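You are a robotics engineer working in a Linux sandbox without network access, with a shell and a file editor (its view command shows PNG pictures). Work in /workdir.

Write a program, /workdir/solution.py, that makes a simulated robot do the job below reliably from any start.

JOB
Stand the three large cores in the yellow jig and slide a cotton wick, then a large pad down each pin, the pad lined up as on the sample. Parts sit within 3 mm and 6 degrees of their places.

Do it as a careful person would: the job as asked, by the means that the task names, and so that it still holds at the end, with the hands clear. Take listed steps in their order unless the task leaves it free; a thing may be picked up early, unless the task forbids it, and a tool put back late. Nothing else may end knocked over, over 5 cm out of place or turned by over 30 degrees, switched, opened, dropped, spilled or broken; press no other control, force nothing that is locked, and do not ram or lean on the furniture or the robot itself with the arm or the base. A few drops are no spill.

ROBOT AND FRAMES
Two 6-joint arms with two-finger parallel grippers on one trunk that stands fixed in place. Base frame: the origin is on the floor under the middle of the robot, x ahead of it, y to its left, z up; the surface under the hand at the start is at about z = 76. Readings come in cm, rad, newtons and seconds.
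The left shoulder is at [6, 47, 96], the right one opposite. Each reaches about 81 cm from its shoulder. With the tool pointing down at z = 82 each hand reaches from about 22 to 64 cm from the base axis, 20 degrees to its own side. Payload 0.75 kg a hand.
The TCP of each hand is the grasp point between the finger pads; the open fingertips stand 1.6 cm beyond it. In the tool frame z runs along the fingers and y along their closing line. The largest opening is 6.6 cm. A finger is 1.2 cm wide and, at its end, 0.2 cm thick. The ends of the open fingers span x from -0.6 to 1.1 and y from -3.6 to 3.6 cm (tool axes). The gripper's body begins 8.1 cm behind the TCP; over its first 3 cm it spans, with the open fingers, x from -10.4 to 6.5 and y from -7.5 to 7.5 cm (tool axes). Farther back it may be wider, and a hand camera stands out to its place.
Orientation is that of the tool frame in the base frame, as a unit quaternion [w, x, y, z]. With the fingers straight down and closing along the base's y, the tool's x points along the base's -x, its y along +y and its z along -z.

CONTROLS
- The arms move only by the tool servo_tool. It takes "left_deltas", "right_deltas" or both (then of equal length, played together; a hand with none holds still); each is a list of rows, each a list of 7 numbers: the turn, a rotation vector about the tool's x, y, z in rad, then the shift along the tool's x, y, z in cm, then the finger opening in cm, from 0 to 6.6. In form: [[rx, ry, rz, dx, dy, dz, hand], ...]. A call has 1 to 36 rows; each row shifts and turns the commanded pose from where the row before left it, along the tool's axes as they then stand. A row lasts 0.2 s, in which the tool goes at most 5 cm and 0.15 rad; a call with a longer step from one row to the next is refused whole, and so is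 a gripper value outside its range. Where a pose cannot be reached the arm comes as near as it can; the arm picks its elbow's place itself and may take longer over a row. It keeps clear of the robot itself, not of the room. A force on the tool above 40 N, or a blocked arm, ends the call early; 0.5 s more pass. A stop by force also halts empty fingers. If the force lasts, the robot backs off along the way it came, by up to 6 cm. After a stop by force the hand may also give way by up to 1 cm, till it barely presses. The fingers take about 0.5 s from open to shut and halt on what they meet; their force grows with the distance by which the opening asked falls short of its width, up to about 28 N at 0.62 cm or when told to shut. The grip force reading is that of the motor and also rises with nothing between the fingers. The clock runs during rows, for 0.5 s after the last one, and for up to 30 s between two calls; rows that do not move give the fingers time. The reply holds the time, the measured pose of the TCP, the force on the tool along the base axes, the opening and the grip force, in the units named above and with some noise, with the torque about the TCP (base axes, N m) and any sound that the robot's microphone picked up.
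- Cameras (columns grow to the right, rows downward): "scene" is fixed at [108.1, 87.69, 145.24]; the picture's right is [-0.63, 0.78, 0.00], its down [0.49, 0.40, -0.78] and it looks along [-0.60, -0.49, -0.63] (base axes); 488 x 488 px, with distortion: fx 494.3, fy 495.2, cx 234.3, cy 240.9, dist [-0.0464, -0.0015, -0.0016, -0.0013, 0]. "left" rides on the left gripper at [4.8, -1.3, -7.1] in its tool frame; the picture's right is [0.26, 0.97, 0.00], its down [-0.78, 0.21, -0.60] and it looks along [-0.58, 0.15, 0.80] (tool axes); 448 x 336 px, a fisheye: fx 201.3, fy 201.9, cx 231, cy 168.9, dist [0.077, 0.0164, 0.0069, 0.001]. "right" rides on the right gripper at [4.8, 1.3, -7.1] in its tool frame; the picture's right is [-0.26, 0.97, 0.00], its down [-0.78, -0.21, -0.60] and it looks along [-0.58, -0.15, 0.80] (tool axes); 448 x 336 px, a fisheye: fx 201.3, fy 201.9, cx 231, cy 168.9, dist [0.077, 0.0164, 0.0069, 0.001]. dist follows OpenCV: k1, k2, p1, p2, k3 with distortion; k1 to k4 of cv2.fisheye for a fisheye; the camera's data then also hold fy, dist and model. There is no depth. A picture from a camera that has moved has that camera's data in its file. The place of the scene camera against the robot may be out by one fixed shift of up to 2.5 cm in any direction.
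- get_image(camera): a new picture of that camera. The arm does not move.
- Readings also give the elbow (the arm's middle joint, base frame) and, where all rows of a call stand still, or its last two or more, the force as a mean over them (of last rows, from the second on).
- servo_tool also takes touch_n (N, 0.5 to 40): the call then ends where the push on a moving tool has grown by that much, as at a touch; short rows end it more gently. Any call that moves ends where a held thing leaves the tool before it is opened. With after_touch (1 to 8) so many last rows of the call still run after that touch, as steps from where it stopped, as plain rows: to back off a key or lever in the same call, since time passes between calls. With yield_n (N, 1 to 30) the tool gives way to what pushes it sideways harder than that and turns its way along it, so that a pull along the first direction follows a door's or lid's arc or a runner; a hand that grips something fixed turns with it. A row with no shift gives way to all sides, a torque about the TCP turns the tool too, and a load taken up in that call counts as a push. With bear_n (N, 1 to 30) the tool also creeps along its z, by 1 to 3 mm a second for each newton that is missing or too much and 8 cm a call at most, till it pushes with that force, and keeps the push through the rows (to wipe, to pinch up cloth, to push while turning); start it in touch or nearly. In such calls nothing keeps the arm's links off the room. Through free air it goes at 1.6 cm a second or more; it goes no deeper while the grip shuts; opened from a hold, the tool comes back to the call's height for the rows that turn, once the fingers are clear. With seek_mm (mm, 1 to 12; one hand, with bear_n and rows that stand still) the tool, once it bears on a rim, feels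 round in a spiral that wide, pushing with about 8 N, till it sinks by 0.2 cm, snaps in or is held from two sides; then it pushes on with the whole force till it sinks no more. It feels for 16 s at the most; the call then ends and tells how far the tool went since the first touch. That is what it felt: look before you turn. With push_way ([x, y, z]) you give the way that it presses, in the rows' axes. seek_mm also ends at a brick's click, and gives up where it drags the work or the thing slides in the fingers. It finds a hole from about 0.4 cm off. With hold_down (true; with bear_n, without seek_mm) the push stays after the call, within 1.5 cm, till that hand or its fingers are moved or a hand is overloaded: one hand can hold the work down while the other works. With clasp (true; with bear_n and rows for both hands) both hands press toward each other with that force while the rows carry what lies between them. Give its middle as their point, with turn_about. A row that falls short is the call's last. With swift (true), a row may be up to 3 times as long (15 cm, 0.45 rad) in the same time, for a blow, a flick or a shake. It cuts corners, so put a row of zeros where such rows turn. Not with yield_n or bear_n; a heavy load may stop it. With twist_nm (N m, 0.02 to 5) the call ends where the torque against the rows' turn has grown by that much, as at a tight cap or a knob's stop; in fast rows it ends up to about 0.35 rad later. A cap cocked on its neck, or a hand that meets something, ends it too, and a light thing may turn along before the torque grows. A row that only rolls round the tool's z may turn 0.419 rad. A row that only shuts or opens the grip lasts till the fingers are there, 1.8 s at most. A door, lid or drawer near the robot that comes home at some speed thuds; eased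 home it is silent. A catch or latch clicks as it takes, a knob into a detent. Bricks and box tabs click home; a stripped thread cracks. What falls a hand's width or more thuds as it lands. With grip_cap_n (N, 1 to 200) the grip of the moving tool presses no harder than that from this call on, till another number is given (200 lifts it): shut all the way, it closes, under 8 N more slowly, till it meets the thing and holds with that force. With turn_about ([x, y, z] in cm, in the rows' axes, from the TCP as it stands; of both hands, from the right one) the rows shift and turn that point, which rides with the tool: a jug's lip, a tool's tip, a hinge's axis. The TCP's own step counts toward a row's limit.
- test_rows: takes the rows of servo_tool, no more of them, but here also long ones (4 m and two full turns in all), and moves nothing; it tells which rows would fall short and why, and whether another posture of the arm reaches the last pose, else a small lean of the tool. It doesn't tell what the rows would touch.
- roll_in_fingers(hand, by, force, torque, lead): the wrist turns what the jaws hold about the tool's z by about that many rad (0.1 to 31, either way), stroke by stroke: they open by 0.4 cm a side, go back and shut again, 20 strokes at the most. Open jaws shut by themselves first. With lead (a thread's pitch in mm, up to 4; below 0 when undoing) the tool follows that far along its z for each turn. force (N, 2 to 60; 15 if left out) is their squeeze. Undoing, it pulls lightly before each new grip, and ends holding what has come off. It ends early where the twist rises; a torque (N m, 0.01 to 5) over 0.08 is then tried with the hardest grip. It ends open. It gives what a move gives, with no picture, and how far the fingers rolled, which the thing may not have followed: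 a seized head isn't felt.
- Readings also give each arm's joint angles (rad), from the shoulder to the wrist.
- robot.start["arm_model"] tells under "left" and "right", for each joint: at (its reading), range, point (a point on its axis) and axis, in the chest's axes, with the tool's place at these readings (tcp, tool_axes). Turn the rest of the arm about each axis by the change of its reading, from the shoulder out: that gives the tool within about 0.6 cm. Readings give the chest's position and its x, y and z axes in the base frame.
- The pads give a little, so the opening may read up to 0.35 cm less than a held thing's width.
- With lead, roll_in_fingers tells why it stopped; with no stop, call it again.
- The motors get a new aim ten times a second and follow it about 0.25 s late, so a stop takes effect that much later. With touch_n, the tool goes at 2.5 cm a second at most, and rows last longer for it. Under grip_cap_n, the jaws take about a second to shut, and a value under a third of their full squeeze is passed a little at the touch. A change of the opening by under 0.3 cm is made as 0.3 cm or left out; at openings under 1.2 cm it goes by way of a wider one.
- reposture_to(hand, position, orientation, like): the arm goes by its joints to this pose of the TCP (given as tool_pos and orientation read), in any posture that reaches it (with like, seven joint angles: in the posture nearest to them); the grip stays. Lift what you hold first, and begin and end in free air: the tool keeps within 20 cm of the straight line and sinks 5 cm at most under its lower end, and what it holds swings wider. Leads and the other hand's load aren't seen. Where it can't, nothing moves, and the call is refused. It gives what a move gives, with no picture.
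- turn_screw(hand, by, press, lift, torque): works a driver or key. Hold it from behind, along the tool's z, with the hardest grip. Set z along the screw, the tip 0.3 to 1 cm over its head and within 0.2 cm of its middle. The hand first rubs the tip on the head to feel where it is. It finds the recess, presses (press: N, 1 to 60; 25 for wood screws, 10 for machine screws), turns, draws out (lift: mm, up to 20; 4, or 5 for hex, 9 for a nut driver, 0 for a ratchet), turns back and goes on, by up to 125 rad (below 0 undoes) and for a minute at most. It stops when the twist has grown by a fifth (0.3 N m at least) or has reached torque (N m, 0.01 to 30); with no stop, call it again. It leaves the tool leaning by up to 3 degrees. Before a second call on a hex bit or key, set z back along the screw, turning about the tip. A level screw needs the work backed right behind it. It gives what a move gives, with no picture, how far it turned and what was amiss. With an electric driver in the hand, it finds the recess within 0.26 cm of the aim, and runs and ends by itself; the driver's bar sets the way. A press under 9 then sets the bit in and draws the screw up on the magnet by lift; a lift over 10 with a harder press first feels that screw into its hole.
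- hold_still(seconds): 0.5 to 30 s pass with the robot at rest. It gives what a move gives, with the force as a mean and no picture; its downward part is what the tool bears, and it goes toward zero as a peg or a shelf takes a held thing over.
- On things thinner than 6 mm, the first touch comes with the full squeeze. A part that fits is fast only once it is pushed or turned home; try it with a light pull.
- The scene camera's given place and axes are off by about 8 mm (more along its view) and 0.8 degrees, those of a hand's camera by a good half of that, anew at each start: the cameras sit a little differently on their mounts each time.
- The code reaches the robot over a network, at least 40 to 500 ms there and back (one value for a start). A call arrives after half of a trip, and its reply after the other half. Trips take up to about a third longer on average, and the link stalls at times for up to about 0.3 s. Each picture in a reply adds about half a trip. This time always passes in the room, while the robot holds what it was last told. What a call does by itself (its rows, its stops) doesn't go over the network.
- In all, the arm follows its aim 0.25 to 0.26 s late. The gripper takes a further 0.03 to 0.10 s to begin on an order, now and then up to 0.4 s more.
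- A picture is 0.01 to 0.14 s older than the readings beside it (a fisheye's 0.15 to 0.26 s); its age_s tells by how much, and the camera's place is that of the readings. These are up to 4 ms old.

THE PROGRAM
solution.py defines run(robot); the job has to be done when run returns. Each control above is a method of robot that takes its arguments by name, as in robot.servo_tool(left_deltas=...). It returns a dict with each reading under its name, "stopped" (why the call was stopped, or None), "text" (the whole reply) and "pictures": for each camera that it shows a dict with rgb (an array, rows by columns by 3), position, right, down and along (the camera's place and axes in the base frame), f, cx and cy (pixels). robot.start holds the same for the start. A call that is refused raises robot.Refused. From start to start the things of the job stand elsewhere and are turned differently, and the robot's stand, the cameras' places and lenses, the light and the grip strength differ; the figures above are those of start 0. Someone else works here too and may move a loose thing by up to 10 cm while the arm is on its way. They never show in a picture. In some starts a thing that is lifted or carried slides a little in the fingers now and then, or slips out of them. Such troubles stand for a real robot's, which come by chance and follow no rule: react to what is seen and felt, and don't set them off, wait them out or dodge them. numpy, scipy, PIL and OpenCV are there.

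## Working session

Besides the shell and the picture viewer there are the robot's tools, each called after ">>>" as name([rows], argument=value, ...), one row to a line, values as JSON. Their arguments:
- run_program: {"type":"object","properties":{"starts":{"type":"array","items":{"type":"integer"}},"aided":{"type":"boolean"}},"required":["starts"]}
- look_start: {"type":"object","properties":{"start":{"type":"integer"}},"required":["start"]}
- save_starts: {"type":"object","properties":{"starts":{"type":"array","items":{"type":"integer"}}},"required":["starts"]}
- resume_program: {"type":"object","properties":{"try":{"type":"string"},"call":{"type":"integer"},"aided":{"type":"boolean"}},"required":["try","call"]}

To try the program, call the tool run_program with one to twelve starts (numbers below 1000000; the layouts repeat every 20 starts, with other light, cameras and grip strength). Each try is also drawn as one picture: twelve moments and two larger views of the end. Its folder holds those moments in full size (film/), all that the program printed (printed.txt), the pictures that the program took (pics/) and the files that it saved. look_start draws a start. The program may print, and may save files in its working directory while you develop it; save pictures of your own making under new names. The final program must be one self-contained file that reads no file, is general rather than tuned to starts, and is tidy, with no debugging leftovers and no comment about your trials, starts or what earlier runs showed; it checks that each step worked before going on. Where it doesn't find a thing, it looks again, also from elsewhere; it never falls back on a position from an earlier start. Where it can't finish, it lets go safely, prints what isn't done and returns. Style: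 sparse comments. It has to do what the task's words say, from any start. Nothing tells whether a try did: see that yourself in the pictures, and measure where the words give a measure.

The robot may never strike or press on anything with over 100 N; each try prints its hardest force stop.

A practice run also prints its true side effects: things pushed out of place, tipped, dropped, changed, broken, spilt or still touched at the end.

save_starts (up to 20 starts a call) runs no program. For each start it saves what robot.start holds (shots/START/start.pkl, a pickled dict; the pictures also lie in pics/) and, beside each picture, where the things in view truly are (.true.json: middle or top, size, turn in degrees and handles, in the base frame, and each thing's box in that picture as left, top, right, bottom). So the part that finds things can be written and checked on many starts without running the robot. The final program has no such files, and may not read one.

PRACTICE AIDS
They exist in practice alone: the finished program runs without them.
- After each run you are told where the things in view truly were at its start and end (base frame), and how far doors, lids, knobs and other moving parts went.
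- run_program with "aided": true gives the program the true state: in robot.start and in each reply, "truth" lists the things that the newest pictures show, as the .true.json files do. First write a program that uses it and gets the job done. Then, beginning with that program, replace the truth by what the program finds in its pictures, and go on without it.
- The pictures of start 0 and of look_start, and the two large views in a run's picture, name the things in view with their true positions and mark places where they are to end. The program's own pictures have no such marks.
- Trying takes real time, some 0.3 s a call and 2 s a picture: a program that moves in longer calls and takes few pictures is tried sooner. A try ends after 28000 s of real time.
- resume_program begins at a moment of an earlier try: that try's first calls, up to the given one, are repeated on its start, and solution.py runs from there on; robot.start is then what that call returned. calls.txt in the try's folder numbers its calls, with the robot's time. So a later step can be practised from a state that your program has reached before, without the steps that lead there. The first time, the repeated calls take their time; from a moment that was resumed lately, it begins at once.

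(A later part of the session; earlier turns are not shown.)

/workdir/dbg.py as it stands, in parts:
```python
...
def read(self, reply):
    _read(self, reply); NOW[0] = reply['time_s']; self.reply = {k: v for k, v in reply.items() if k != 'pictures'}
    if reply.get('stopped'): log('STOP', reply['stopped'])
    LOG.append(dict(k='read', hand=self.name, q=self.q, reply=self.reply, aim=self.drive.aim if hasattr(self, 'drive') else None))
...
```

```bash
cd /workdir; export OMP_NUM_THREADS=1; grep -n -A5 'def locate' src/f_job.py; grep -n -B3 -A2 '  #D$' src/*.py | grep -E 'return|#D' | head -80
```

```text
65:    def locate(self, part, views, T, covariance, method=search):
66-        fit = method([(self.screened(view, part), part.kind.outline) for view in views], T, covariance)
67-        log('  locate', part.kind.name, [v.n for v in views], 'sup %.2f n %d' % (fit.support, fit.count), 'moved', delta(T, fit.T), 'true', against(part.kind, fit.T, views[-1]))  #D
68-        note(what='fit', kind=part.kind.name, views=[v.n for v in views], Ts=[v.T for v in views], T=fit.T, prior=T, screens=[self.screened(v, part).screens for v in views])  #D
69-        return fit
70-
src/a_geom.py:20:def log(*a): pass  #D
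src/c_hand.py:79:        self.force = np.array(reply[name + "_force"], float)  #D
src/c_hand.py:195:            log('  settle', r.round(2))  #D
src/c_hand.py-197-                return norm(r) <= within
src/e_bench.py:81:        if self.held: path = (hand.tool_at(np.vstack([np.linspace(a, b, 15) for a, b in zip([hand.q] + knots, knots)])) @ self.in_hand)[:, :3, 3]; log('  carry', path[0].round(0), path[-1].round(0), 'max x %.0f z %.0f' % (path[:, 0].max(), path[:, 2].max()))  #D
src/e_bench.py:131:        log('  sightings', len(hand.sightings))  #D
src/f_job.py:67:        log('  locate', part.kind.name, [v.n for v in views], 'sup %.2f n %d' % (fit.support, fit.count), 'moved', delta(T, fit.T), 'true', against(part.kind, fit.T, views[-1]))  #D
src/f_job.py:68:        note(what='fit', kind=part.kind.name, views=[v.n for v in views], Ts=[v.T for v in views], T=fit.T, prior=T, screens=[self.screened(v, part).screens for v in views])  #D
src/f_job.py-69-        return fit
src/f_job.py:124:                log(kind.name, [(round(m, 2), T[:2, 3].round(1), against(kind, T, views[0])) for m, T in found])  #D
src/f_job.py-188-            return hand.is_holding()
src/f_job.py:190:        log('  still holds', hand.pinch, 'sup %.2f' % fit.support)  #D
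src/f_job.py-191-        return fit.support > 0.6
src/f_job.py:204:        log('  track', view.n, 'sup %.2f n %d' % (fit.support, fit.count), hand.width, hand.pinch)  #D
src/f_job.py:207:            log('    slid', 'sup %.2f n %d' % (slid.support, slid.count), delta(self.in_hand, slid.T))  #D
src/f_job.py:214:        log('    in hand', self.in_hand[:3, 3].round(2), delta(T, self.in_hand), against(self.held.kind, hand.tool @ self.in_hand, view))  #D
src/f_job.py:215:        note(what='fit', kind=self.held.kind.name, views=[view.n], Ts=[view.T], T=hand.tool @ self.in_hand, prior=T, screens=[[]], ratio=hand.width / self.move.grip.width)  #D
src/f_job.py-216-        return view.behind(Part(self.held.kind, hand.tool @ self.in_hand).boxes(0.1))
src/f_job.py:258:        log('  grip', hand.width, hand.pinch, hand.force)  #D
src/f_job.py:323:                log('  bring up', short, up)  #D
src/f_job.py-324-                return self.travel(hand, q)
src/f_job.py:325:        log('  bring up NONE')  #D
src/f_job.py:340:        log('  vantage', ahead[np.where(able, merit, -1).argmax()], aside[np.where(able, merit, -1).argmax()], np.where(able, merit, -1).max().round(2))  #D
src/f_job.py-341-        return tools[np.where(able, merit, -1).argmax()]
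src/f_job.py:354:            log('  station', 'sup %.2f n %d' % (fit.support, fit.count), delta(goal, fit.T @ goal))  #D
src/f_job.py-355-            return fit.T @ goal
src/f_job.py:381:            log('  over', delta(goal @ foot, hand.tool @ self.in_hand @ foot) - np.r_[kind.stroke * Z, 0, 0, 0])  #D
src/f_job.py:385:            log('  dipped', delta(goal @ foot, hand.tool @ self.in_hand @ foot) - np.r_[kind.stroke * Z, 0, 0, 0], hand.force)  #D
src/f_job.py:399:            log('  down', heights[0], delta(goal, hand.tool @ self.in_hand), hand.force, hand.width, hand.pinch)  #D
src/f_job.py:417:            log('  eased', hand.width, hand.pinch)  #D
src/f_job.py-419-                return
src/f_job.py:431:        log('  turned', delta(goal, hand.tool @ self.in_hand), hand.force, hand.width, hand.pinch)  #D
src/f_job.py:445:        log('  misfit', np.round(misfit(part.T, goal), 2))  #D
src/f_job.py-447-            return False
src/f_job.py:462:        log('MOVE', kind.name, hand.name, part.T[:2, 3].round(1), grip.width, describe(hold), goals[k][1, 3].round(1) if stopover is None else stopover[:2, 3].round(0), 'ADJUST' * bool(amiss))  #D
src/f_job.py:497:            log('  INSPECT', np.round(misfit(pad.T, goal), 2))  #D
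src/f_job.py:517:                checkpoint(self)  #D
src/f_job.py:527:                log('TROUBLE', trouble)  #D
```

```bash
cd /workdir; export OMP_NUM_THREADS=1
cat > build.sh <<'E'
#!/bin/bash
# build.sh [final | extra.py]
cd /workdir
if [ "$1" = final ]; then cat src/[a-y]_*.py | grep -v '  #D$' | python3 -c "
import sys,re
s=sys.stdin.read()
s=re.sub(r'        fit = (method\(.*\))\n        return fit\n', r'        return \1\n', s)
sys.stdout.write(s)" > solution.py; else cat src/[a-y]_*.py $1 dbg.py > solution.py; fi
python3 -m py_compile solution.py && wc -l solution.py
E
./build.sh final; cp solution.py final_v2.py; grep -n -A3 'def locate' solution.py; diff final_v1.py final_v2.py
```

```text
1701 solution.py
1227:    def locate(self, part, views, T, covariance, method=search):
1228-        return method([(self.screened(view, part), part.kind.outline) for view in views], T, covariance)
1229-
1230-    def look_closely(self, hand, point):
768,771c768,771
<     The first grip is for fitting it, the last for putting it right; any may shift it out of a
<     tight spot. Its origin lies `seat` above the table or the core's flange when it is home, and
<     `foot` above its own lower end, which has to pass the pocket's mouth or the pin's tip at the
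<     height `mouth`. At home it may be turned by `swing` degrees.
---
>     The first grip is for fitting it, the one numbered `righting` for putting it right; any may
>     shift it out of a tight spot. Its origin lies `seat` above the table or the core's flange when
>     it is home, and `foot` above its own lower end, which has to pass the pocket's mouth or the
>     pin's tip at the height `mouth`. At home it may be turned by `swing` degrees.
774c774
<     def __init__(self, name, outline, blocks, same, grips, rests, forces, seat, foot, mouth, swing):
---
>     def __init__(self, name, outline, blocks, same, grips, righting, rests, forces, seat, foot, mouth, swing):
776,777c776,777
<         self.grips, self.rests, self.forces, self.swing = grips, np.array(rests), forces, swing
<         self.seat, self.foot, self.stroke = seat, foot, mouth + foot - seat
---
>         self.grips, self.righting, self.rests, self.forces = grips, grips[righting], np.array(rests), forces
>         self.seat, self.foot, self.stroke, self.swing = seat, foot, mouth + foot - seat, swing
783c783
< CORE = Kind("core", core_outline, same=FLIP_Z, forces=[25], seat=5.25, foot=4.7, mouth=2.95, swing=4.5,
---
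> CORE = Kind("core", core_outline, same=FLIP_Z, forces=[25], seat=5.25, foot=4.7, mouth=2.95, swing=4.5, righting=2,
788c788,790
<                    across(2.45, -0.2)],
---
>                    across(2.45, -0.2),
>                    Grip(4.7, *((0.4, leaning(pose((x, 0, -2.35)) @ turn(X, -90 * DEG) @ turn(Z, 90 * DEG),
>                                              1.1, range(-30, 31, 10))) for x in (-1.25, 1.25)))],
790c792
< WICK = Kind("wick", wick_outline, forces=[3, 8], seat=1.8, foot=1.2, mouth=PIN_TIP, swing=91,
---
> WICK = Kind("wick", wick_outline, forces=[3, 8], seat=1.8, foot=1.2, mouth=PIN_TIP, swing=91, righting=0,
795c797,799
<                         (0.45, leaning(pose((0, 0.22, 0.2)), 1.45, (36, 45))))],
---
>                         (0.45, leaning(pose((0, 0.22, 0.2)), 1.45, (36, 45)))),
>                    Grip(2.4, (0.6, leaning(turn(Y, 90 * DEG), 1.45, (0, 10))),
>                         (0.5, leaning(turn(Y, 90 * DEG) @ pose(0.22 * Y), 1.45, (0, 10))))],
797c801
< PAD = Kind("pad", pad_outline, forces=[12], seat=1.72, foot=1.7, mouth=PIN_TIP, swing=2.5,
---
> PAD = Kind("pad", pad_outline, forces=[12], seat=1.72, foot=1.7, mouth=PIN_TIP, swing=2.5, righting=2,
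1094c1098
<         grip = part.kind.grips[-1]
---
>         grip = part.kind.righting
1224,1225c1228
<         fit = method([(self.screened(view, part), part.kind.outline) for view in views], T, covariance)
<         return fit
---
>         return method([(self.screened(view, part), part.kind.outline) for view in views], T, covariance)
1402c1405
<     def clasp(self, hand, part, grip, squeeze):
---
>     def clasp(self, hand, part, grip, hold, squeeze):
1410c1413
<         self.held, self.in_hand, self.glimpses = part, pose(-T[1, 3] * Y) @ T, []
---
>         self.held, self.in_hand, self.glimpses = part, pose((inv(hold) - T)[1, 3] * Y) @ T, []
1464a1468,1476
>     def bring_up(self, hand, tool):
>         """Carries the load to just short of the jig; at speed, a slip would throw it over and out of reach."""
>         for short, up in grid((7, 5, 3.5), (0, 2.5)):
>             near = pose((-short, 0, up)) @ tool
>             q = hand.joints(near)
>             if (leeway(q) > 0 and np.abs(q - hand.joints(tool)).max() < 0.8
>                     and gaps(near, self.body(hand), self.obstacles(hand)).min() > 1 and self.route(hand, q)):
>                 return self.travel(hand, q)
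> 
1503a1516
>         self.bring_up(hand, self.tool_for(nominal, kind.stroke + 1.2))
1592c1605
<         self.clasp(hand, part, grip, squeeze=0.14 if amiss else 0.25)
---
>         self.clasp(hand, part, grip, hold, squeeze=0.14 if amiss else 0.25)
```

>>> run_program(starts=[50,51,52,53,54,55,56,57,58,59])

```text
start 50: the program ran to its end; ended at 997 s after 428 calls; force stops 0; side effects: none; picture: runs/031_start50/film.png
truly, at the start (base frame, cm): large core middle [46.0, 27.8, 77.3], turned 82.0 degrees; cotton wick middle [38.0, -2.9, 77.8], turned -90.0 degrees; large pad middle [39.2, -17.9, 77.2], turned 68.0 degrees; large core middle [37.7, 19.4, 77.3], turned 70.0 degrees; cotton wick middle [38.0, -6.5, 77.8], turned -90.0 degrees; large pad middle [58.3, -15.2, 77.2], turned -143.0 degrees; large core middle [37.6, 5.7, 77.3], turned 102.0 degrees; cotton wick middle [38.0, -10.1, 77.8], turned -90.0 degrees; large pad middle [43.5, -3.3, 77.2], turned -164.0 degrees; bench scale tare button middle [57.4, 16.5, 77.9], slid to -0.0 (shut 0.0, open 0.2)
truly, at the end (base frame, cm): large core middle [48.5, -2.0, 81.2], turned 90.0 degrees; cotton wick middle [48.5, 4.5, 83.1], turned -5.0 degrees; large pad middle [48.5, -8.6, 83.0], turned 91.0 degrees; large core middle [48.5, -8.6, 81.2], turned 90.0 degrees; cotton wick middle [48.5, -2.0, 83.1], turned -2.0 degrees; large pad middle [48.5, -2.0, 83.0], turned 92.0 degrees; large core middle [48.5, 4.6, 81.2], turned 90.0 degrees; large pad middle [48.5, 4.5, 83.0], turned 86.0 degrees; vaporiser core middle [62.5, 45.9, 77.2], turned 78.0 degrees; vaporiser core middle [61.3, 55.1, 77.2], turned 97.0 degrees; vaporiser core middle [60.7, 41.3, 77.2], turned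 -86.0 degrees; vaporiser core middle [60.5, 50.3, 77.2], turned 82.0 degrees; core tray middle [68.5, 48.5, 78.1], turned -90.0 degrees; bench scale tare button middle [57.4, 16.5, 77.9], slid to -0.0 (shut 0.0, open 0.2)
truly, parts that move: bench scale tare button slides from 0 (shut) to 2 (open) mm: -0 at the start, -0 to -0 on the way, -0 at the end
Setback: a pad has shifted on its pin.
Done: each of the three cores stands in the jig with its wick and its pad.

start 51: the program ran to its end; ended at 831 s after 405 calls; force stops 0; side effects: none; picture: runs/031_start51/film.png
truly, at the start (base frame, cm): large core middle [46.3, 34.0, 77.3], turned 87.0 degrees; cotton wick middle [38.0, 2.1, 77.8], turned -90.0 degrees; large pad middle [42.6, -11.3, 77.2], turned -177.0 degrees; large core middle [38.7, 25.2, 77.3], turned 62.0 degrees; cotton wick middle [38.0, -1.5, 77.8], turned -90.0 degrees; large pad middle [43.3, -17.7, 77.2], turned 106.0 degrees; large core middle [34.6, 15.5, 77.3], turned 83.0 degrees; cotton wick middle [38.0, -5.1, 77.8], turned -90.0 degrees; large pad middle [32.3, -2.0, 77.2], turned -69.0 degrees; bench scale tare button middle [57.4, 21.5, 77.9], slid to -0.0 (shut 0.0, open 0.2)
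truly, at the end (base frame, cm): large core middle [48.5, 3.0, 81.2], turned 90.0 degrees; cotton wick middle [48.5, 9.6, 83.1], turned 1.0 degrees; large pad middle [48.5, -3.7, 83.0], turned -91.0 degrees; large core middle [48.5, -3.7, 81.2], turned 90.0 degrees; large pad middle [48.5, 3.0, 83.0], turned 91.0 degrees; large core middle [48.5, 9.6, 81.2], turned 90.0 degrees; large pad middle [48.5, 9.6, 83.0], turned -90.0 degrees; vaporiser core middle [62.5, 50.9, 77.2], turned 78.0 degrees; vaporiser core middle [60.8, 46.3, 77.2], turned -86.0 degrees; vaporiser core middle [60.6, 55.3, 77.2], turned 82.0 degrees; bench scale tare button middle [57.4, 21.5, 77.9], slid to -0.0 (shut 0.0, open 0.2); vaporiser core middle [61.3, 60.1, 77.2], turned 97.0 degrees
truly, parts that move: bench scale tare button slides from 0 (shut) to 2 (open) mm: -0 at the start, -0 to -0 on the way, -0 at the end
Done: each of the three cores stands in the jig with its wick and its pad.

start 52: the program ran to its end; ended at 776 s after 371 calls; force stops 0; side effects: none; picture: runs/031_start52/film.png
truly, at the start (base frame, cm): large core middle [35.3, 27.1, 77.3], turned 97.0 degrees; cotton wick middle [33.0, -2.9, 77.8], turned -90.0 degrees; large pad middle [27.7, -19.4, 77.2], turned 15.0 degrees; large core middle [33.6, 20.1, 77.3], turned 91.0 degrees; cotton wick middle [33.0, -6.5, 77.8], turned -90.0 degrees; large pad middle [38.4, -24.2, 77.2], turned -157.0 degrees; large core middle [33.4, 4.4, 77.3], turned 95.0 degrees; cotton wick middle [33.0, -10.1, 77.8], turned -90.0 degrees; large pad middle [50.5, -22.2, 77.2], turned 51.0 degrees; bench scale tare button middle [52.4, 16.5, 77.9], slid to -0.0 (shut 0.0, open 0.2); batch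 card middle [56.0, 2.0, 76.1], turned -86.0 degrees; bench scale middle [61.0, 22.0, 76.9], turned -90.0 degrees; rubber stamp middle [68.0, 2.0, 79.9], turned -90.0 degrees; ink pad middle [68.5, -10.0, 76.8], turned -90.0 degrees; sponge middle [68.0, -24.0, 77.6]; vaporiser core middle [55.7, 41.3, 77.2], turned -86.0 degrees
truly, at the end (base frame, cm): large core middle [43.5, 4.6, 81.2], turned 90.0 degrees; cotton wick middle [43.5, 4.6, 83.1], turned -3.0 degrees; large pad middle [43.5, -2.0, 83.0], turned 88.0 degrees; large core middle [43.5, -2.0, 81.2], turned 90.0 degrees; large pad middle [43.5, -8.6, 83.0], turned -86.0 degrees; large core middle [43.5, -8.6, 81.2], turned 90.0 degrees; large pad middle [43.5, 4.6, 83.0], turned -93.0 degrees; vaporiser core middle [57.5, 45.9, 77.2], turned 78.0 degrees; vaporiser core middle [55.7, 41.3, 77.2], turned -86.0 degrees; vaporiser core middle [56.3, 55.1, 77.2], turned 97.0 degrees; vaporiser core middle [55.5, 50.3, 77.2], turned 82.0 degrees; core tray middle [63.5, 48.5, 78.1], turned -90.0 degrees; finished core middle [66.7, 48.2, 77.3], turned 81.0 degrees; finished core middle [65.9, 54.1, 77.3], turned 104.0 degrees; bench scale tare button middle [52.4, 16.5, 77.9], slid to -0.0 (shut 0.0, open 0.2); fitted pad middle [68.3, 48.1, 77.3], turned 81.0 degrees
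truly, parts that move: bench scale tare button slides from 0 (shut) to 2 (open) mm: -0 at the start, -0 to -0 on the way, -0 at the end
Done: each of the three cores stands in the jig with its wick and its pad.

start 53: the program ran to its end; ended at 993 s after 457 calls; force stops 0; side effects: none; picture: runs/031_start53/film.png
truly, at the start (base frame, cm): large core middle [34.3, 32.7, 77.3], turned 105.0 degrees; cotton wick middle [33.0, 2.1, 77.8], turned -90.0 degrees; large pad middle [50.3, -12.0, 77.2], turned 175.0 degrees; large core middle [29.5, 22.4, 77.3], turned 82.0 degrees; cotton wick middle [33.0, -1.5, 77.8], turned -90.0 degrees; large pad middle [32.8, -20.6, 77.2], turned 158.0 degrees; large core middle [29.6, 13.2, 77.3], turned 99.0 degrees; cotton wick middle [33.0, -5.1, 77.8], turned -90.0 degrees; large pad middle [27.5, 5.4, 77.2], turned -139.0 degrees; bench scale tare button middle [52.4, 21.5, 77.9], slid to -0.0 (shut 0.0, open 0.2); bench scale middle [61.0, 27.0, 76.9], turned -90.0 degrees; vaporiser core middle [55.8, 46.3, 77.2], turned -86.0 degrees; vaporiser core middle [57.5, 50.9, 77.2], turned 78.0 degrees; batch card middle [56.0, 7.0, 76.1], turned -86.0 degrees; vaporiser core middle [55.6, 55.3, 77.2], turned 82.0 degrees; core tray middle [63.5, 53.5, 78.1], turned -90.0 degrees
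truly, at the end (base frame, cm): large core middle [43.5, 9.5, 81.2], turned 90.0 degrees; cotton wick middle [43.5, 9.5, 83.1], turned -2.0 degrees; large pad middle [43.5, -3.6, 83.0], turned -89.0 degrees; large core middle [43.5, -3.6, 81.2], turned 90.0 degrees; cotton wick middle [43.5, 2.9, 83.1], turned -179.0 degrees; large pad middle [43.5, 9.5, 83.0], turned -91.0 degrees; large core middle [43.5, 2.9, 81.2], turned 90.0 degrees; large pad middle [43.5, 2.9, 83.0], turned -90.0 degrees; vaporiser core middle [57.5, 50.9, 77.2], turned 78.0 degrees; vaporiser core middle [55.8, 46.3, 77.2], turned -86.0 degrees; vaporiser core middle [55.6, 55.3, 77.2], turned 82.0 degrees; vaporiser core middle [56.3, 60.1, 77.2], turned 97.0 degrees; bench scale tare button middle [52.4, 21.5, 77.9], slid to -0.0 (shut 0.0, open 0.2); core tray middle [63.5, 53.5, 78.1], turned -90.0 degrees; bench scale middle [61.0, 27.0, 76.9], turned -90.0 degrees; finished core middle [66.7, 53.2, 77.3], turned 81.0 degrees
truly, parts that move: bench scale tare button slides from 0 (shut) to 2 (open) mm: -0 at the start, -0 to -0 on the way, -0 at the end
Setback: a core lies where no way was found to take it.
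Setback: the pad has left the fingers.
Setback: a pad has shifted on its pin.
Setback: a pad has shifted on its pin.
Done: each of the three cores stands in the jig with its wick and its pad.

start 54: the program ran to its end; ended at 738 s after 359 calls; force stops 0; side effects: none; picture: runs/031_start54/film.png
truly, at the start (base frame, cm): large core middle [45.8, 32.7, 77.3], turned 108.0 degrees; cotton wick middle [38.0, 2.1, 77.8], turned -90.0 degrees; large pad middle [38.7, -19.5, 77.2], turned 25.0 degrees; large core middle [34.9, 22.8, 77.3], turned 98.0 degrees; cotton wick middle [38.0, -1.5, 77.8], turned -90.0 degrees; large pad middle [32.9, -12.5, 77.2], turned 147.0 degrees; large core middle [37.6, 10.4, 77.3], turned 108.0 degrees; cotton wick middle [38.0, -5.1, 77.8], turned -90.0 degrees; large pad middle [47.2, -16.7, 77.2], turned -131.0 degrees; bench scale tare button middle [57.4, 21.5, 77.9], slid to -0.0 (shut 0.0, open 0.2); batch card middle [61.0, 7.0, 76.1], turned -86.0 degrees; bench scale middle [66.0, 27.0, 76.9], turned -90.0 degrees; vaporiser core middle [60.8, 46.3, 77.2], turned -86.0 degrees; rubber stamp middle [73.0, 7.0, 79.9], turned -90.0 degrees; vaporiser core middle [62.5, 50.9, 77.2], turned 78.0 degrees
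truly, at the end (base frame, cm): large core middle [48.5, 3.0, 81.2], turned 90.0 degrees; cotton wick middle [48.4, 9.6, 83.1], turned 160.0 degrees; large pad middle [48.5, -3.5, 83.0], turned 91.0 degrees; large core middle [48.5, -3.6, 81.2], turned 90.0 degrees; cotton wick middle [48.5, 3.1, 83.1], turned -69.0 degrees; large pad middle [48.4, 9.6, 83.0], turned 90.0 degrees; large core middle [48.5, 9.6, 81.2], turned 90.0 degrees; large pad middle [48.5, 3.1, 83.0], turned -91.0 degrees; vaporiser core middle [62.5, 50.9, 77.2], turned 78.0 degrees; vaporiser core middle [60.8, 46.3, 77.2], turned -86.0 degrees; vaporiser core middle [60.6, 55.3, 77.2], turned 82.0 degrees; vaporiser core middle [61.3, 60.1, 77.2], turned 97.0 degrees; bench scale tare button middle [57.4, 21.5, 77.9], slid to -0.0 (shut 0.0, open 0.2)
truly, parts that move: bench scale tare button slides from 0 (shut) to 2 (open) mm: -0 at the start, -0 to -0 on the way, -0 at the end
Done: each of the three cores stands in the jig with its wick and its pad.

start 55: the program ran to its end; ended at 1097 s after 460 calls; force stops 0; side effects: none; picture: runs/031_start55/film.png
truly, at the start (base frame, cm): large core middle [41.7, 34.3, 77.3], turned 102.0 degrees; cotton wick middle [43.0, 7.1, 77.8], turned -90.0 degrees; large pad middle [37.2, -4.3, 77.2], turned -36.0 degrees; large core middle [45.8, 26.6, 77.3], turned 85.0 degrees; cotton wick middle [43.0, 3.5, 77.8], turned -90.0 degrees; large pad middle [60.6, -7.9, 77.2], turned -105.0 degrees; large core middle [43.8, 17.6, 77.3], turned 64.0 degrees; cotton wick middle [43.0, -0.1, 77.8], turned -90.0 degrees; large pad middle [55.0, -11.6, 77.2], turned -96.0 degrees; batch card middle [66.0, 12.0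, 76.1], turned -86.0 degrees
truly, at the end (base frame, cm): large core middle [53.5, 14.6, 81.2], turned 90.0 degrees; cotton wick middle [53.5, 1.5, 83.1], turned -41.0 degrees; large pad middle [53.5, 8.0, 83.0], turned -90.0 degrees; large core middle [53.5, 1.4, 81.2], turned 90.0 degrees; cotton wick middle [53.5, 14.6, 83.1], turned 1.0 degrees; large pad middle [53.5, 1.5, 83.0], turned -89.0 degrees; large core middle [53.5, 8.0, 81.2], turned 90.0 degrees; cotton wick middle [53.5, 8.0, 83.1], turned -90.0 degrees; large pad middle [53.5, 14.6, 83.0], turned -90.0 degrees; bench scale tare button middle [62.4, 26.5, 77.9], slid to -0.0 (shut 0.0, open 0.2); vaporiser core middle [65.7, 51.3, 77.2], turned -86.0 degrees; vaporiser core middle [67.5, 55.9, 77.2], turned 78.0 degrees
truly, parts that move: bench scale tare button slides from 0 (shut) to 2 (open) mm: -0 at the start, -0 to -0 on the way, -0 at the end
Setback: a pad does not sit right yet.
Setback: a pad does not sit right yet.
Setback: a pad has shifted on its pin.
Done: each of the three cores stands in the jig with its wick and its pad.

start 56: the program ran to its end; ended at 786 s after 370 calls; force stops 0; side effects: none; picture: runs/031_start56/film.png
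truly, at the start (base frame, cm): large core middle [41.3, 28.3, 77.3], turned 72.0 degrees; cotton wick middle [33.0, -2.9, 77.8], turned -90.0 degrees; large pad middle [29.1, -20.0, 77.2], turned -61.0 degrees; large core middle [34.9, 15.4, 77.3], turned 100.0 degrees; cotton wick middle [33.0, -6.5, 77.8], turned -90.0 degrees; large pad middle [52.2, -20.2, 77.2], turned 0.0 degrees; large core middle [32.2, 4.6, 77.3], turned 92.0 degrees; cotton wick middle [33.0, -10.1, 77.8], turned -90.0 degrees; large pad middle [38.7, -9.9, 77.2], turned 128.0 degrees; bench scale tare button middle [52.4, 16.5, 77.9], slid to -0.0 (shut 0.0, open 0.2); batch card middle [56.0, 2.0, 76.1], turned -86.0 degrees; sponge middle [68.0, -24.0, 77.6]; bench scale middle [61.0, 22.0, 76.9], turned -90.0 degrees; ink pad middle [68.5, -10.0, 76.8], turned -90.0 degrees; rubber stamp middle [68.0, 2.0, 79.9], turned -90.0 degrees
truly, at the end (base frame, cm): large core middle [43.5, -8.6, 81.2], turned 90.0 degrees; cotton wick middle [43.5, 4.6, 83.1], turned 0.0 degrees; large pad middle [43.5, -2.0, 83.0], turned -89.0 degrees; large core middle [43.5, -2.0, 81.2], turned 90.0 degrees; cotton wick middle [43.4, -2.0, 83.1], turned -77.0 degrees; large pad middle [43.5, -8.5, 83.0], turned 94.0 degrees; large core middle [43.5, 4.6, 81.2], turned 89.0 degrees; large pad middle [43.5, 4.6, 83.0], turned 90.0 degrees; vaporiser core middle [57.5, 45.9, 77.2], turned 78.0 degrees; vaporiser core middle [55.7, 41.3, 77.2], turned -86.0 degrees; vaporiser core middle [56.3, 55.1, 77.2], turned 97.0 degrees; vaporiser core middle [55.5, 50.3, 77.2], turned 82.0 degrees; core tray middle [63.5, 48.5, 78.1], turned -90.0 degrees; bench scale tare button middle [52.4, 16.5, 77.9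], slid to -0.0 (shut 0.0, open 0.2); finished core middle [66.7, 48.2, 77.3], turned 81.0 degrees; finished core middle [65.9, 54.1, 77.3], turned 104.0 degrees
truly, parts that move: bench scale tare button slides from 0 (shut) to 2 (open) mm: -0 at the start, -0 to -0 on the way, -0 at the end
Done: each of the three cores stands in the jig with its wick and its pad.

start 57: the program ran to its end; ended at 1004 s after 462 calls; force stops 0; side effects: none; picture: runs/031_start57/film.png
truly, at the start (base frame, cm): large core middle [53.1, 31.0, 77.3], turned 75.0 degrees; cotton wick middle [43.0, 2.1, 77.8], turned -90.0 degrees; large pad middle [38.2, -13.8, 77.2], turned -60.0 degrees; large core middle [40.5, 24.2, 77.3], turned 76.0 degrees; cotton wick middle [43.0, -1.5, 77.8], turned -90.0 degrees; large pad middle [41.8, -24.9, 77.2], turned 110.0 degrees; large core middle [43.8, 14.1, 77.3], turned 73.0 degrees; cotton wick middle [43.0, -5.1, 77.8], turned -90.0 degrees; large pad middle [45.4, -17.7, 77.2], turned 101.0 degrees; bench scale tare button middle [62.4, 21.5, 77.9], slid to -0.0 (shut 0.0, open 0.2); batch card middle [66.0, 7.0, 76.1], turned -86.0 degrees
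truly, at the end (base frame, cm): large core middle [53.5, 3.0, 81.2], turned 89.0 degrees; large pad middle [53.6, 9.6, 83.0], turned -89.0 degrees; large core middle [53.5, -3.6, 81.2], turned 89.0 degrees; cotton wick middle [53.6, 9.6, 83.1], turned -116.0 degrees; large pad middle [53.5, -3.6, 83.0], turned 90.0 degrees; large core middle [53.5, 9.6, 81.2], turned 90.0 degrees; large pad middle [53.5, 3.0, 83.0], turned 91.0 degrees; vaporiser core middle [67.5, 50.9, 77.2], turned 78.0 degrees; vaporiser core middle [65.7, 46.3, 77.2], turned -86.0 degrees; bench scale tare button middle [62.4, 21.5, 77.9], slid to -0.0 (shut 0.0, open 0.2)
truly, parts that move: bench scale tare button slides from 0 (shut) to 2 (open) mm: -0 at the start, -0 to -0 on the way, -0 at the end
Setback: a pad does not sit right yet.
Setback: a pad does not sit right yet.
Done: each of the three cores stands in the jig with its wick and its pad.

start 58: the program ran to its end; ended at 845 s after 399 calls; force stops 0; side effects: none; picture: runs/031_start58/film.png
truly, at the start (base frame, cm): large core middle [34.7, 23.7, 77.3], turned 94.0 degrees; cotton wick middle [33.0, -2.9, 77.8], turned -90.0 degrees; large pad middle [51.9, -15.0, 77.2], turned 25.0 degrees; large core middle [30.9, 16.0, 77.3], turned 101.0 degrees; cotton wick middle [33.0, -6.5, 77.8], turned -90.0 degrees; large pad middle [39.0, -4.8, 77.2], turned -162.0 degrees; large core middle [32.4, 5.3, 77.3], turned 80.0 degrees; cotton wick middle [33.0, -10.1, 77.8], turned -90.0 degrees; large pad middle [37.9, -20.1, 77.2], turned -166.0 degrees; bench scale tare button middle [52.4, 16.5, 77.9], slid to -0.0 (shut 0.0, open 0.2); batch card middle [56.0, 2.0, 76.1], turned -86.0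 degrees; sponge middle [68.0, -24.0, 77.6]; ink pad middle [68.5, -10.0, 76.8], turned -90.0 degrees; bench scale middle [61.0, 22.0, 76.9], turned -90.0 degrees; rubber stamp middle [68.0, 2.0, 79.9], turned -90.0 degrees
truly, at the end (base frame, cm): large core middle [43.5, -2.0, 81.2], turned 90.0 degrees; cotton wick middle [43.5, 4.5, 83.1], turned -4.0 degrees; large pad middle [43.5, -2.0, 83.0], turned -87.0 degrees; large core middle [43.5, -8.6, 81.2], turned 90.0 degrees; cotton wick middle [43.5, -2.0, 83.1], turned -86.0 degrees; large pad middle [43.5, 4.5, 83.0], turned -91.0 degrees; large core middle [43.5, 4.5, 81.2], turned 90.0 degrees; large pad middle [43.5, -8.6, 83.0], turned -87.0 degrees; vaporiser core middle [57.5, 45.9, 77.2], turned 78.0 degrees; vaporiser core middle [55.8, 41.3, 77.2], turned -86.0 degrees; vaporiser core middle [56.3, 55.1, 77.2], turned 97.0 degrees; vaporiser core middle [55.6, 50.3, 77.2], turned 82.0 degrees; core tray middle [63.5, 48.5, 78.1], turned -90.0 degrees; finished core middle [66.7, 48.2, 77.3], turned 81.0 degrees; bench scale tare button middle [52.4, 16.5, 77.9], slid to -0.0 (shut 0.0, open 0.2); finished core middle [65.9, 54.1, 77.3], turned 104.0 degrees
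truly, parts that move: bench scale tare button slides from 0 (shut) to 2 (open) mm: -0 at the start, -0 to -0 on the way, -0 at the end
Done: each of the three cores stands in the jig with its wick and its pad.

start 59: the program ran to its end; ended at 775 s after 382 calls; force stops 0; side effects: none; picture: runs/031_start59/film.png
truly, at the start (base frame, cm): large core middle [50.2, 34.6, 77.3], turned 107.0 degrees; cotton wick middle [43.0, 2.1, 77.8], turned -90.0 degrees; large pad middle [46.8, 3.4, 77.2], turned -93.0 degrees; large core middle [40.2, 24.0, 77.3], turned 107.0 degrees; cotton wick middle [43.0, -1.5, 77.8], turned -90.0 degrees; large pad middle [47.2, -17.7, 77.2], turned 179.0 degrees; large core middle [43.8, 14.3, 77.3], turned 74.0 degrees; cotton wick middle [43.0, -5.1, 77.8], turned -90.0 degrees; large pad middle [37.7, -18.1, 77.2], turned 107.0 degrees; bench scale tare button middle [62.4, 21.5, 77.9], slid to -0.0 (shut 0.0, open 0.2); batch card middle [66.0, 7.0, 76.1], turned -86.0 degrees; bench scale middle [71.0, 27.0, 76.9], turned -90.0 degrees
truly, at the end (base frame, cm): large core middle [53.5, 3.0, 81.2], turned 90.0 degrees; cotton wick middle [53.6, 9.6, 83.1], turned -108.0 degrees; large pad middle [53.6, 9.6, 83.0], turned 90.0 degrees; large core middle [53.5, 9.5, 81.2], turned 90.0 degrees; cotton wick middle [53.5, 3.0, 83.1], turned -89.0 degrees; large pad middle [53.5, -3.6, 83.0], turned -89.0 degrees; large core middle [53.5, -3.6, 81.2], turned 90.0 degrees; large pad middle [53.5, 2.9, 83.0], turned 92.0 degrees; vaporiser core middle [67.5, 50.9, 77.2], turned 78.0 degrees; vaporiser core middle [65.8, 46.3, 77.2], turned -86.0 degrees; bench scale tare button middle [62.4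, 21.5, 77.9], slid to -0.0 (shut 0.0, open 0.2)
truly, parts that move: bench scale tare button slides from 0 (shut) to 2 (open) mm: -0 at the start, -0 to -0 on the way, -0 at the end
Done: each of the three cores stands in the jig with its wick and its pad.
```

```bash
cd /workdir; cmp solution.py final_v2.py && echo same; for s in 50 51 52 53 54 55 56 57 58 59; do d=runs/031_start$s; echo "$s: $(ls $d | tr '\n' ' ') pics=$(ls $d/pics/*.png | wc -l)"; done; ls runs/031_start57/pics | tail -12; ls runs/031_start57/film; tail -22 runs/031_start57/calls.txt
```

```text
same
50: calls.txt film film.png pics printed.txt solution.py  pics=128
51: calls.txt film film.png pics printed.txt solution.py  pics=133
52: calls.txt film film.png pics printed.txt solution.py  pics=118
53: calls.txt film film.png pics printed.txt solution.py  pics=154
54: calls.txt film film.png pics printed.txt solution.py  pics=113
55: calls.txt film film.png pics printed.txt solution.py  pics=140
56: calls.txt film film.png pics printed.txt solution.py  pics=117
57: calls.txt film film.png pics printed.txt solution.py  pics=138
58: calls.txt film film.png pics printed.txt solution.py  pics=123
59: calls.txt film film.png pics printed.txt solution.py  pics=119
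492_left.json
492_left.png
501_left.json
501_left.png
503_left.json
503_left.png
505_left.json
505_left.png
507_left.json
507_left.png
509_left.json
509_left.png
00_0s.png
01_40s.png
02_97s.png
03_128s.png
04_169s.png
05_243s.png
06_305s.png
07_429s.png
08_530s.png
09_660s.png
10_907s.png
11_1004s.png
441 965.3 s servo_tool
442 966.9 s servo_tool
443 967.1 s get_image
444 969.3 s servo_tool
445 971.1 s servo_tool
446 972.6 s servo_tool
447 974.2 s servo_tool
448 975.8 s servo_tool
449 977.3 s servo_tool
450 978.9 s servo_tool
451 981.4 s servo_tool
452 981.6 s get_image
453 985.1 s servo_tool
454 985.4 s get_image
455 988.6 s servo_tool
456 988.9 s get_image
457 991.7 s servo_tool
458 992.0 s get_image
459 995.2 s servo_tool
460 995.4 s get_image
461 1001.6 s servo_tool
462 1003.8 s servo_tool
```

View /workdir/runs/031_start57/film.png

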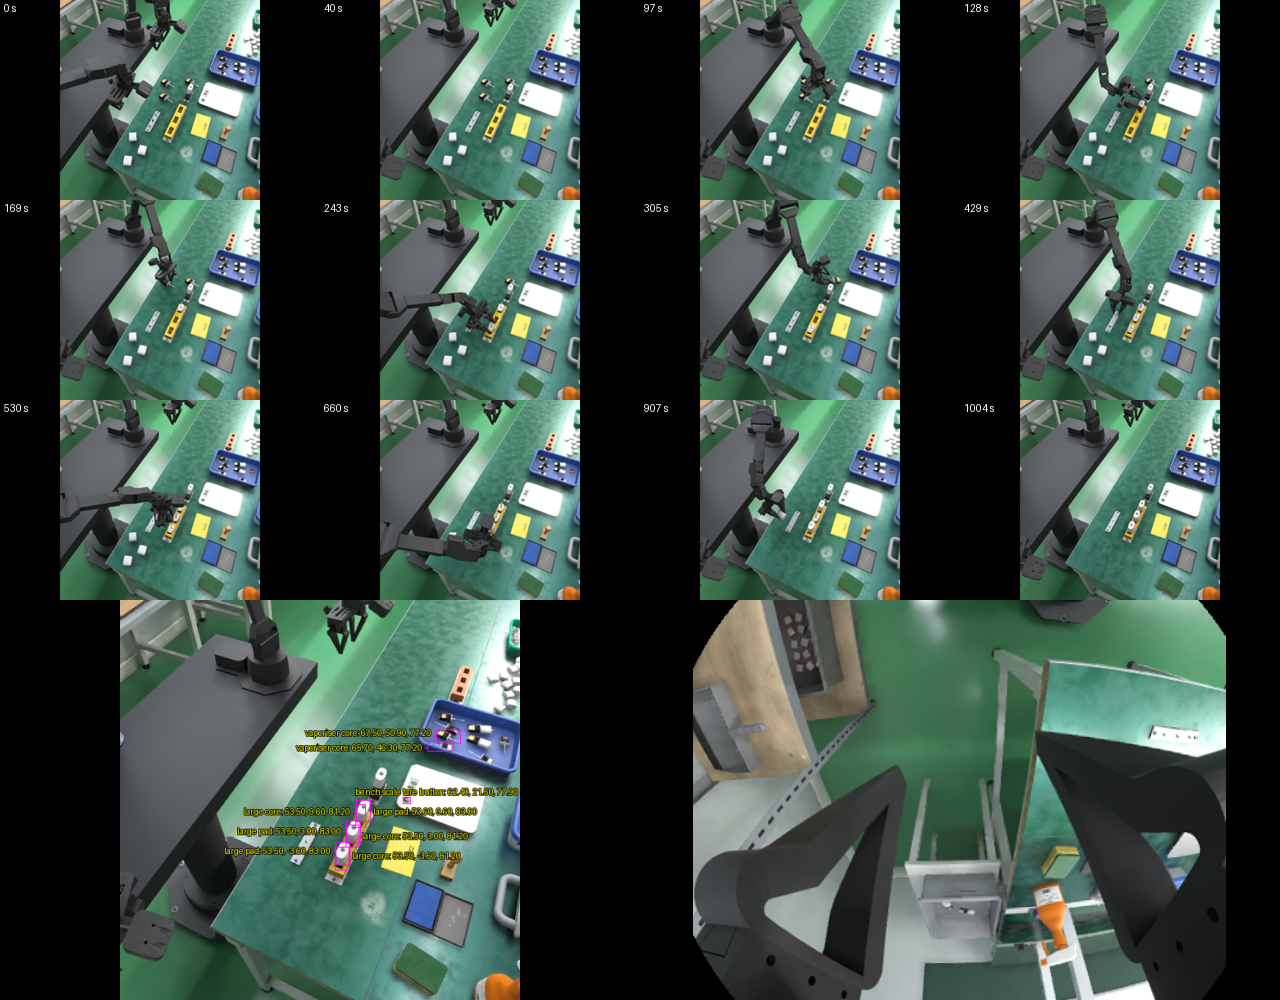

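```bash
cd /workdir; export OMP_NUM_THREADS=1; cat runs/031_start57/pics/509_left.json; cat > endcheck.py <<'E'
import sys,glob,json,numpy as np,cv2
run=sys.argv[1]; starts=sys.argv[2:]
rows=[]
for s in starts:
    fs=sorted(glob.glob(f'runs/{run}_start{s}/pics/*.png'),key=lambda f:int(f.split('/')[-1].split('_')[0]))[-3:]
    row=[]
    for f in fs:
        im=cv2.imread(f)
        c=im[40:160,171:291]
        c=cv2.resize(c,None,fx=2.2,fy=2.2,interpolation=cv2.INTER_CUBIC)
        cv2.putText(c,s,(4,16),0,0.55,(0,0,255),2)
        row.append(c)
    rows.append(np.hstack(row))
if len(rows)%2: rows.append(rows[0]*0)
cv2.imwrite('o.png',np.vstack([np.hstack(rows[i:i+2]) for i in range(0,len(rows),2)]))
E
python3 endcheck.py 031 50 51 52 53 54 55 56 57 58 59
```

```text
{"position": [52.43, 13.73, 96.29], "right": [0.9172, -0.3441, 0.2009], "down": [-0.3912, -0.681, 0.619], "along": [-0.0762, -0.6463, -0.7593], "f": 201.3, "cx": 231.0, "cy": 168.9, "fy": 201.9, "dist": [0.077, 0.0164, 0.0069, 0.001], "model": "fisheye", "age_s": 0.192}
```

View /workdir/o.png

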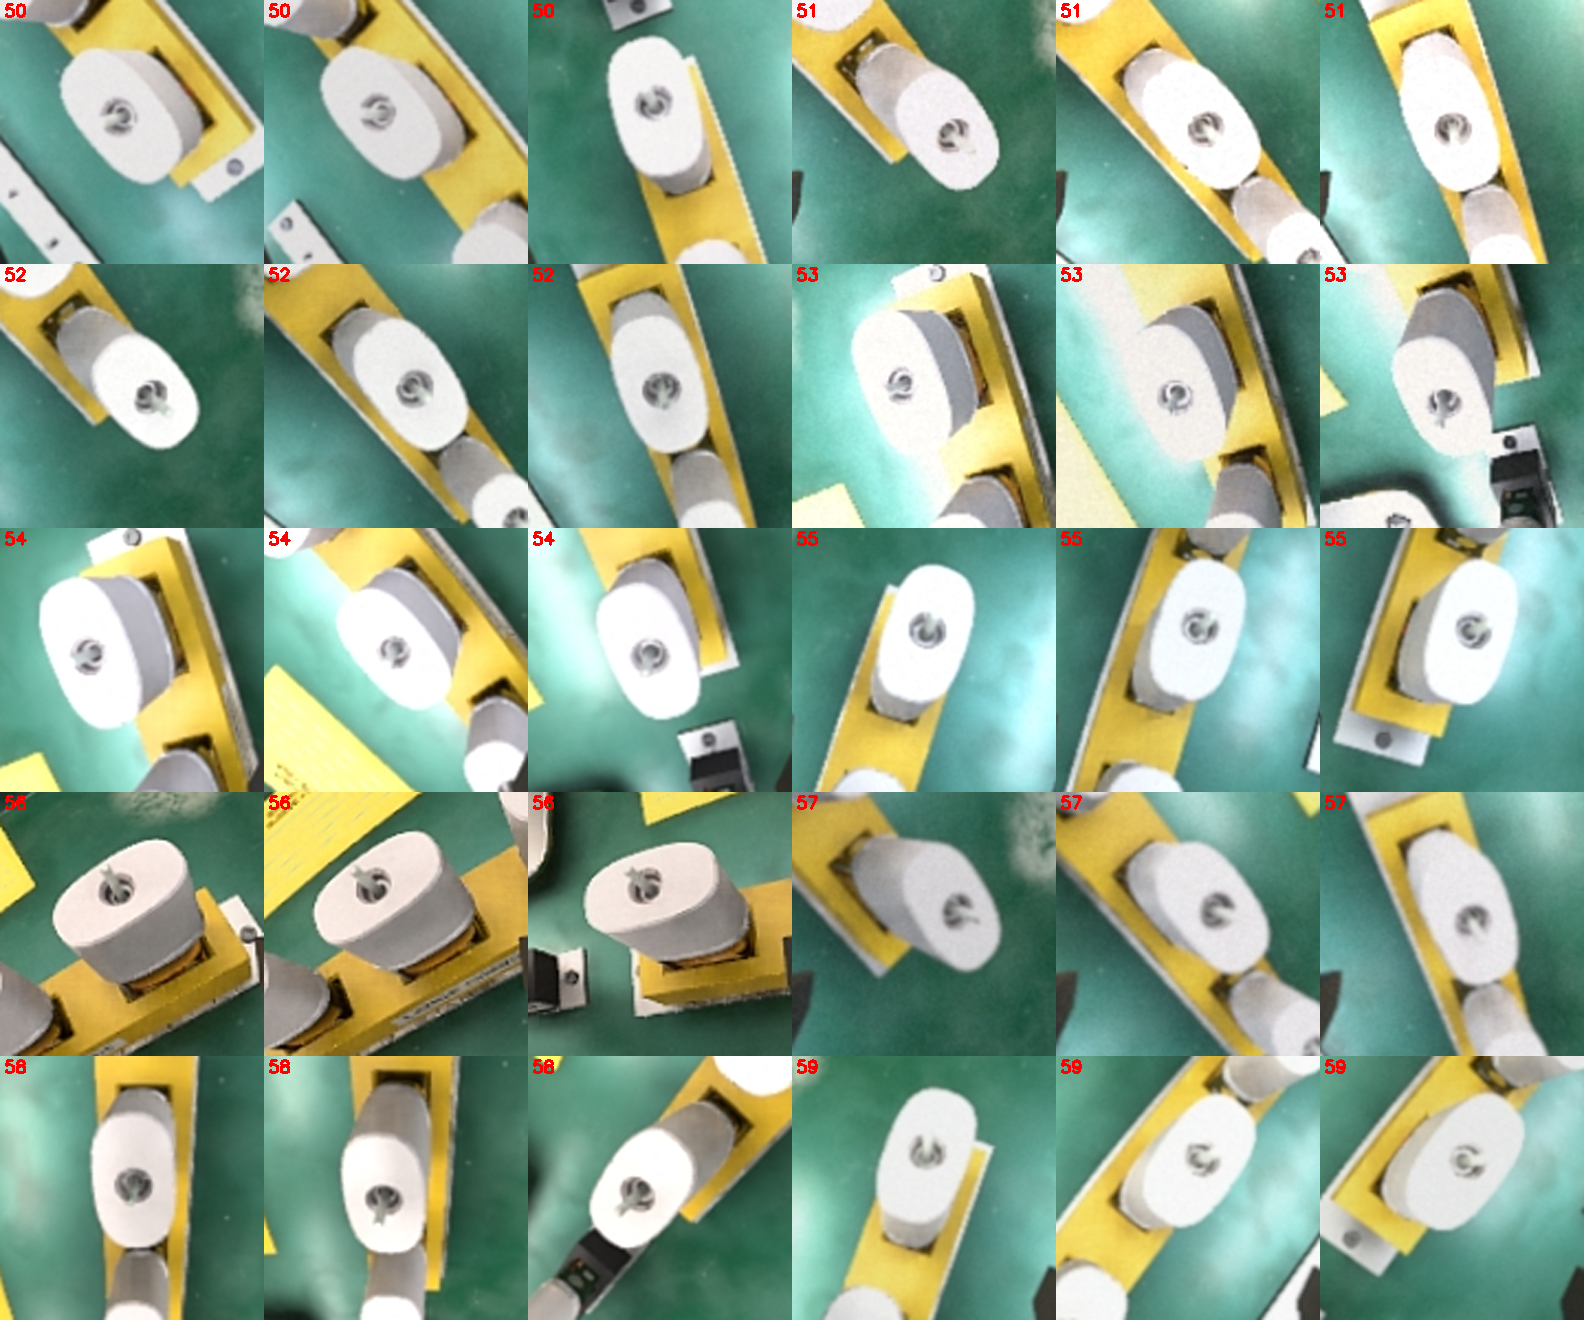

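```bash
cd /workdir; export OMP_NUM_THREADS=1; cat mont.py; cat dbg.py | head -70; for s in 50 53 55; do ls runs/031_start$s/pics/*.png | sed 's/.*\///; s/.png//' | tail -48 | tr '\n' ' '; echo; done; grep -h -c 'shifted' runs/02*_start4*/printed.txt | tr '\n' ' '; grep -h Setback runs/02[6-9]_start4*/printed.txt | sort | uniq -c
```

```text
import cv2, numpy as np, sys
def mont(ims, cols, out, scale=1):
    ims=[cv2.resize(i,None,fx=scale,fy=scale,interpolation=cv2.INTER_CUBIC) if scale!=1 else i for i in ims]
    h=max(i.shape[0] for i in ims); w=max(i.shape[1] for i in ims)
    rows=(len(ims)+cols-1)//cols
    M=np.zeros((rows*h,cols*w,3),np.uint8)
    for k,i in enumerate(ims):
        M[k//cols*h:k//cols*h+i.shape[0],k%cols*w:k%cols*w+i.shape[1]]=i
    cv2.imwrite(out,M)
if __name__=='__main__':
    out=sys.argv[1]; cols=int(sys.argv[2]); sc=float(sys.argv[3])
    mont([cv2.imread(f) for f in sys.argv[4:]],cols,out,sc)


import pickle, time, traceback
np.set_printoptions(precision=2, suppress=True, linewidth=170, legacy='1.25')
LOG, NOW, ORIGIN, CALLS, LINES = [], [0], [None], [0], []
_picture, _read = Hand.picture, Hand.read
def log(*a): LINES.append('%.0f ' % NOW[0] + ' '.join(str(x) for x in a))
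def note(**k): LOG.append(dict(k='note', t=NOW[0], **k))
def delta(A, B):
    d = unstep(inv(A) @ B); return np.r_[(A[:3, :3] @ d[:3]).round(2), (A[:3, :3] @ d[3:] / DEG).round(1)]
def describe(hold): return '%d%s' % (round(np.degrees(np.arccos(-hold[2, 2]))), 't' if hold[2, 0] > 0 else 'd')
NAMES = {'core': 'large core', 'pad': 'large pad', 'wick': 'cotton wick'}
def against(kind, T, view):
    ts = [t for t in (getattr(view, 'truth', None) or []) if t['name'] == NAMES[kind.name]]
    if not ts or ORIGIN[0] is None: return None
    t = min(ts, key=lambda t: norm(np.array(t['centre']) - ORIGIN[0] - T[:3, 3]))
    return (np.array(t['centre']) - ORIGIN[0] - T[:3, 3]).round(2), t.get('tilt'), round(np.degrees(np.arccos(min(1, abs(T[2, 2]))))), round((t['yaw'] - np.degrees(np.arctan2(T[1, 0], T[0, 0])) + 90) % 180 - 90)
class Spy:
    def __init__(self, robot): self.robot, self.start, self.Refused = robot, robot.start, robot.Refused
    def __getstate__(self): return {}
    def __getattr__(self, name):
        if name.startswith('__'): raise AttributeError(name)
        def call(**k):
            CALLS[0] += 1; self.last = getattr(self.robot, name)(**k); return self.last
        return call
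def picture(self, *a, **k):
    view = _picture(self, *a, **k); r = self.robot.last
    view.truth = r.get('truth'); view.n = sum(e['k'] == 'pic' for e in LOG)
    LOG.append(dict(k='pic', n=view.n, hand=self.name, pic=r['pictures'][self.name], q=view.q, width=view.width, T=view.T, tool=self.tool,
                    x=self.x, base=self.base, mount=self.mount, truth=view.truth, t=NOW[0]))
    return view
def read(self, reply):
    _read(self, reply); NOW[0] = reply['time_s']; self.reply = {k: v for k, v in reply.items() if k != 'pictures'}
    if reply.get('stopped'): log('STOP', reply['stopped'])
    LOG.append(dict(k='read', hand=self.name, q=self.q, reply=self.reply, aim=self.drive.aim if hasattr(self, 'drive') else None))
Hand.picture, Hand.read = picture, read
STATES = {}
def checkpoint(job):
    if globals().get('STOP_AFTER', 99) <= len(STATES) or NOW[0] > globals().get("MAX_TIME", 2600) or sum('TROUBLE' in l for l in LINES) > globals().get('MAX_TROUBLES', 14): raise SystemError('enough')
    STATES[CALLS[0]] = dict(hands=[dict({k: v for k, v in h.__dict__.items() if k not in ('robot', 'drive')}, drive=dict(h.drive.__dict__), sightings=list(h.sightings)) for h in job.hands],
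                            parts=[(p.kind.name, p.T, p.placed, next((i for i, s in enumerate(job.stacks) if p in s), None)) for p in job.parts], origin=ORIGIN[0])
    log('CHECKPOINT', CALLS[0], 'cpu %.0f' % time.process_time())
def restore(job, state):
    kinds = {k.name: k for k in (CORE, WICK, PAD)}; job.parts = []; ORIGIN[0] = state['origin']
    for h, s in zip(job.hands, state['hands']):
        s = dict(s); h.drive.__dict__.update(s.pop('drive')); h.__dict__.update(s)
    for name, T, placed, i in state['parts']:
        p = Part(kinds[name], T); p.placed = placed; job.parts.append(p)
        if i is not None: job.stacks[i].append(p); job.stacks[i].sort(key=lambda p: ORDER.index(p.kind))
if 'RESUME' in globals():
    CALLS[0] = RESUME_CALL
    Job.begin = lambda self: restore(self, RESUME)
_run = run
def run(robot):
    w = [t['centre'] for t in robot.start.get('truth') or [] if t['name'] == 'cotton wick']
    if w and 'RESUME' not in globals(): ORIGIN[0] = np.array([w[0][0] + 10.5, next(y for y in (-12, -7, -2, 3, 8) if min(abs(w[0][1] + 4.5 - y - k * 3.6) for k in (-1, 0, 1)) < .12), 76])
    try: _run(Spy(robot))
    except SystemError: print("cut")
    except Exception: print(traceback.format_exc()[-900:])
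    pickle.dump(LOG, open('log.pkl', 'wb')); pickle.dump(STATES, open('states.pkl', 'wb')); open('lines.txt', 'w').write('\n'.join(LINES) + '\n')
287_right 289_right 293_right 295_right 311_right 313_right 315_right 317_right 323_right 334_right 336_right 338_right 340_right 343_right 350_right 355_right 358_left 360_left 362_left 366_left 369_left 371_left 376_left 378_left 387_left 389_left 392_right 394_right 397_right 403_right 409_right 411_right 413_right 415_right 422_right 427_right 429_right 434_right 436_right 448_right 450_right 454_right 456_right 461_right 468_right 470_right 472_right 474_right 
354_left 356_left 361_left 370_left 374_right 376_right 378_right 384_right 385_right 389_right 391_right 393_right 395_right 398_right 400_right 404_right 408_right 413_right 416_left 419_left 422_left 427_left 430_left 432_left 434_left 436_left 441_left 445_left 447_left 449_left 457_left 459_left 461_left 463_left 465_left 467_left 469_left 476_left 478_left 480_left 482_left 484_left 486_left 488_left 494_left 496_left 498_left 500_left 
328_left 331_left 338_left 340_left 344_right 346_right 349_right 353_right 359_right 362_left 364_left 366_left 369_left 372_left 375_left 379_left 381_left 389_left 391_left 395_left 397_left 400_left 411_left 413_left 417_right 419_right 421_right 431_right 436_right 439_right 441_right 445_right 448_right 451_right 453_right 458_right 460_right 472_right 474_right 476_right 479_right 482_left 484_left 490_left 499_left 501_left 503_left 505_left 
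0 0 0 0 0 0 0 1 0 0 0 
```

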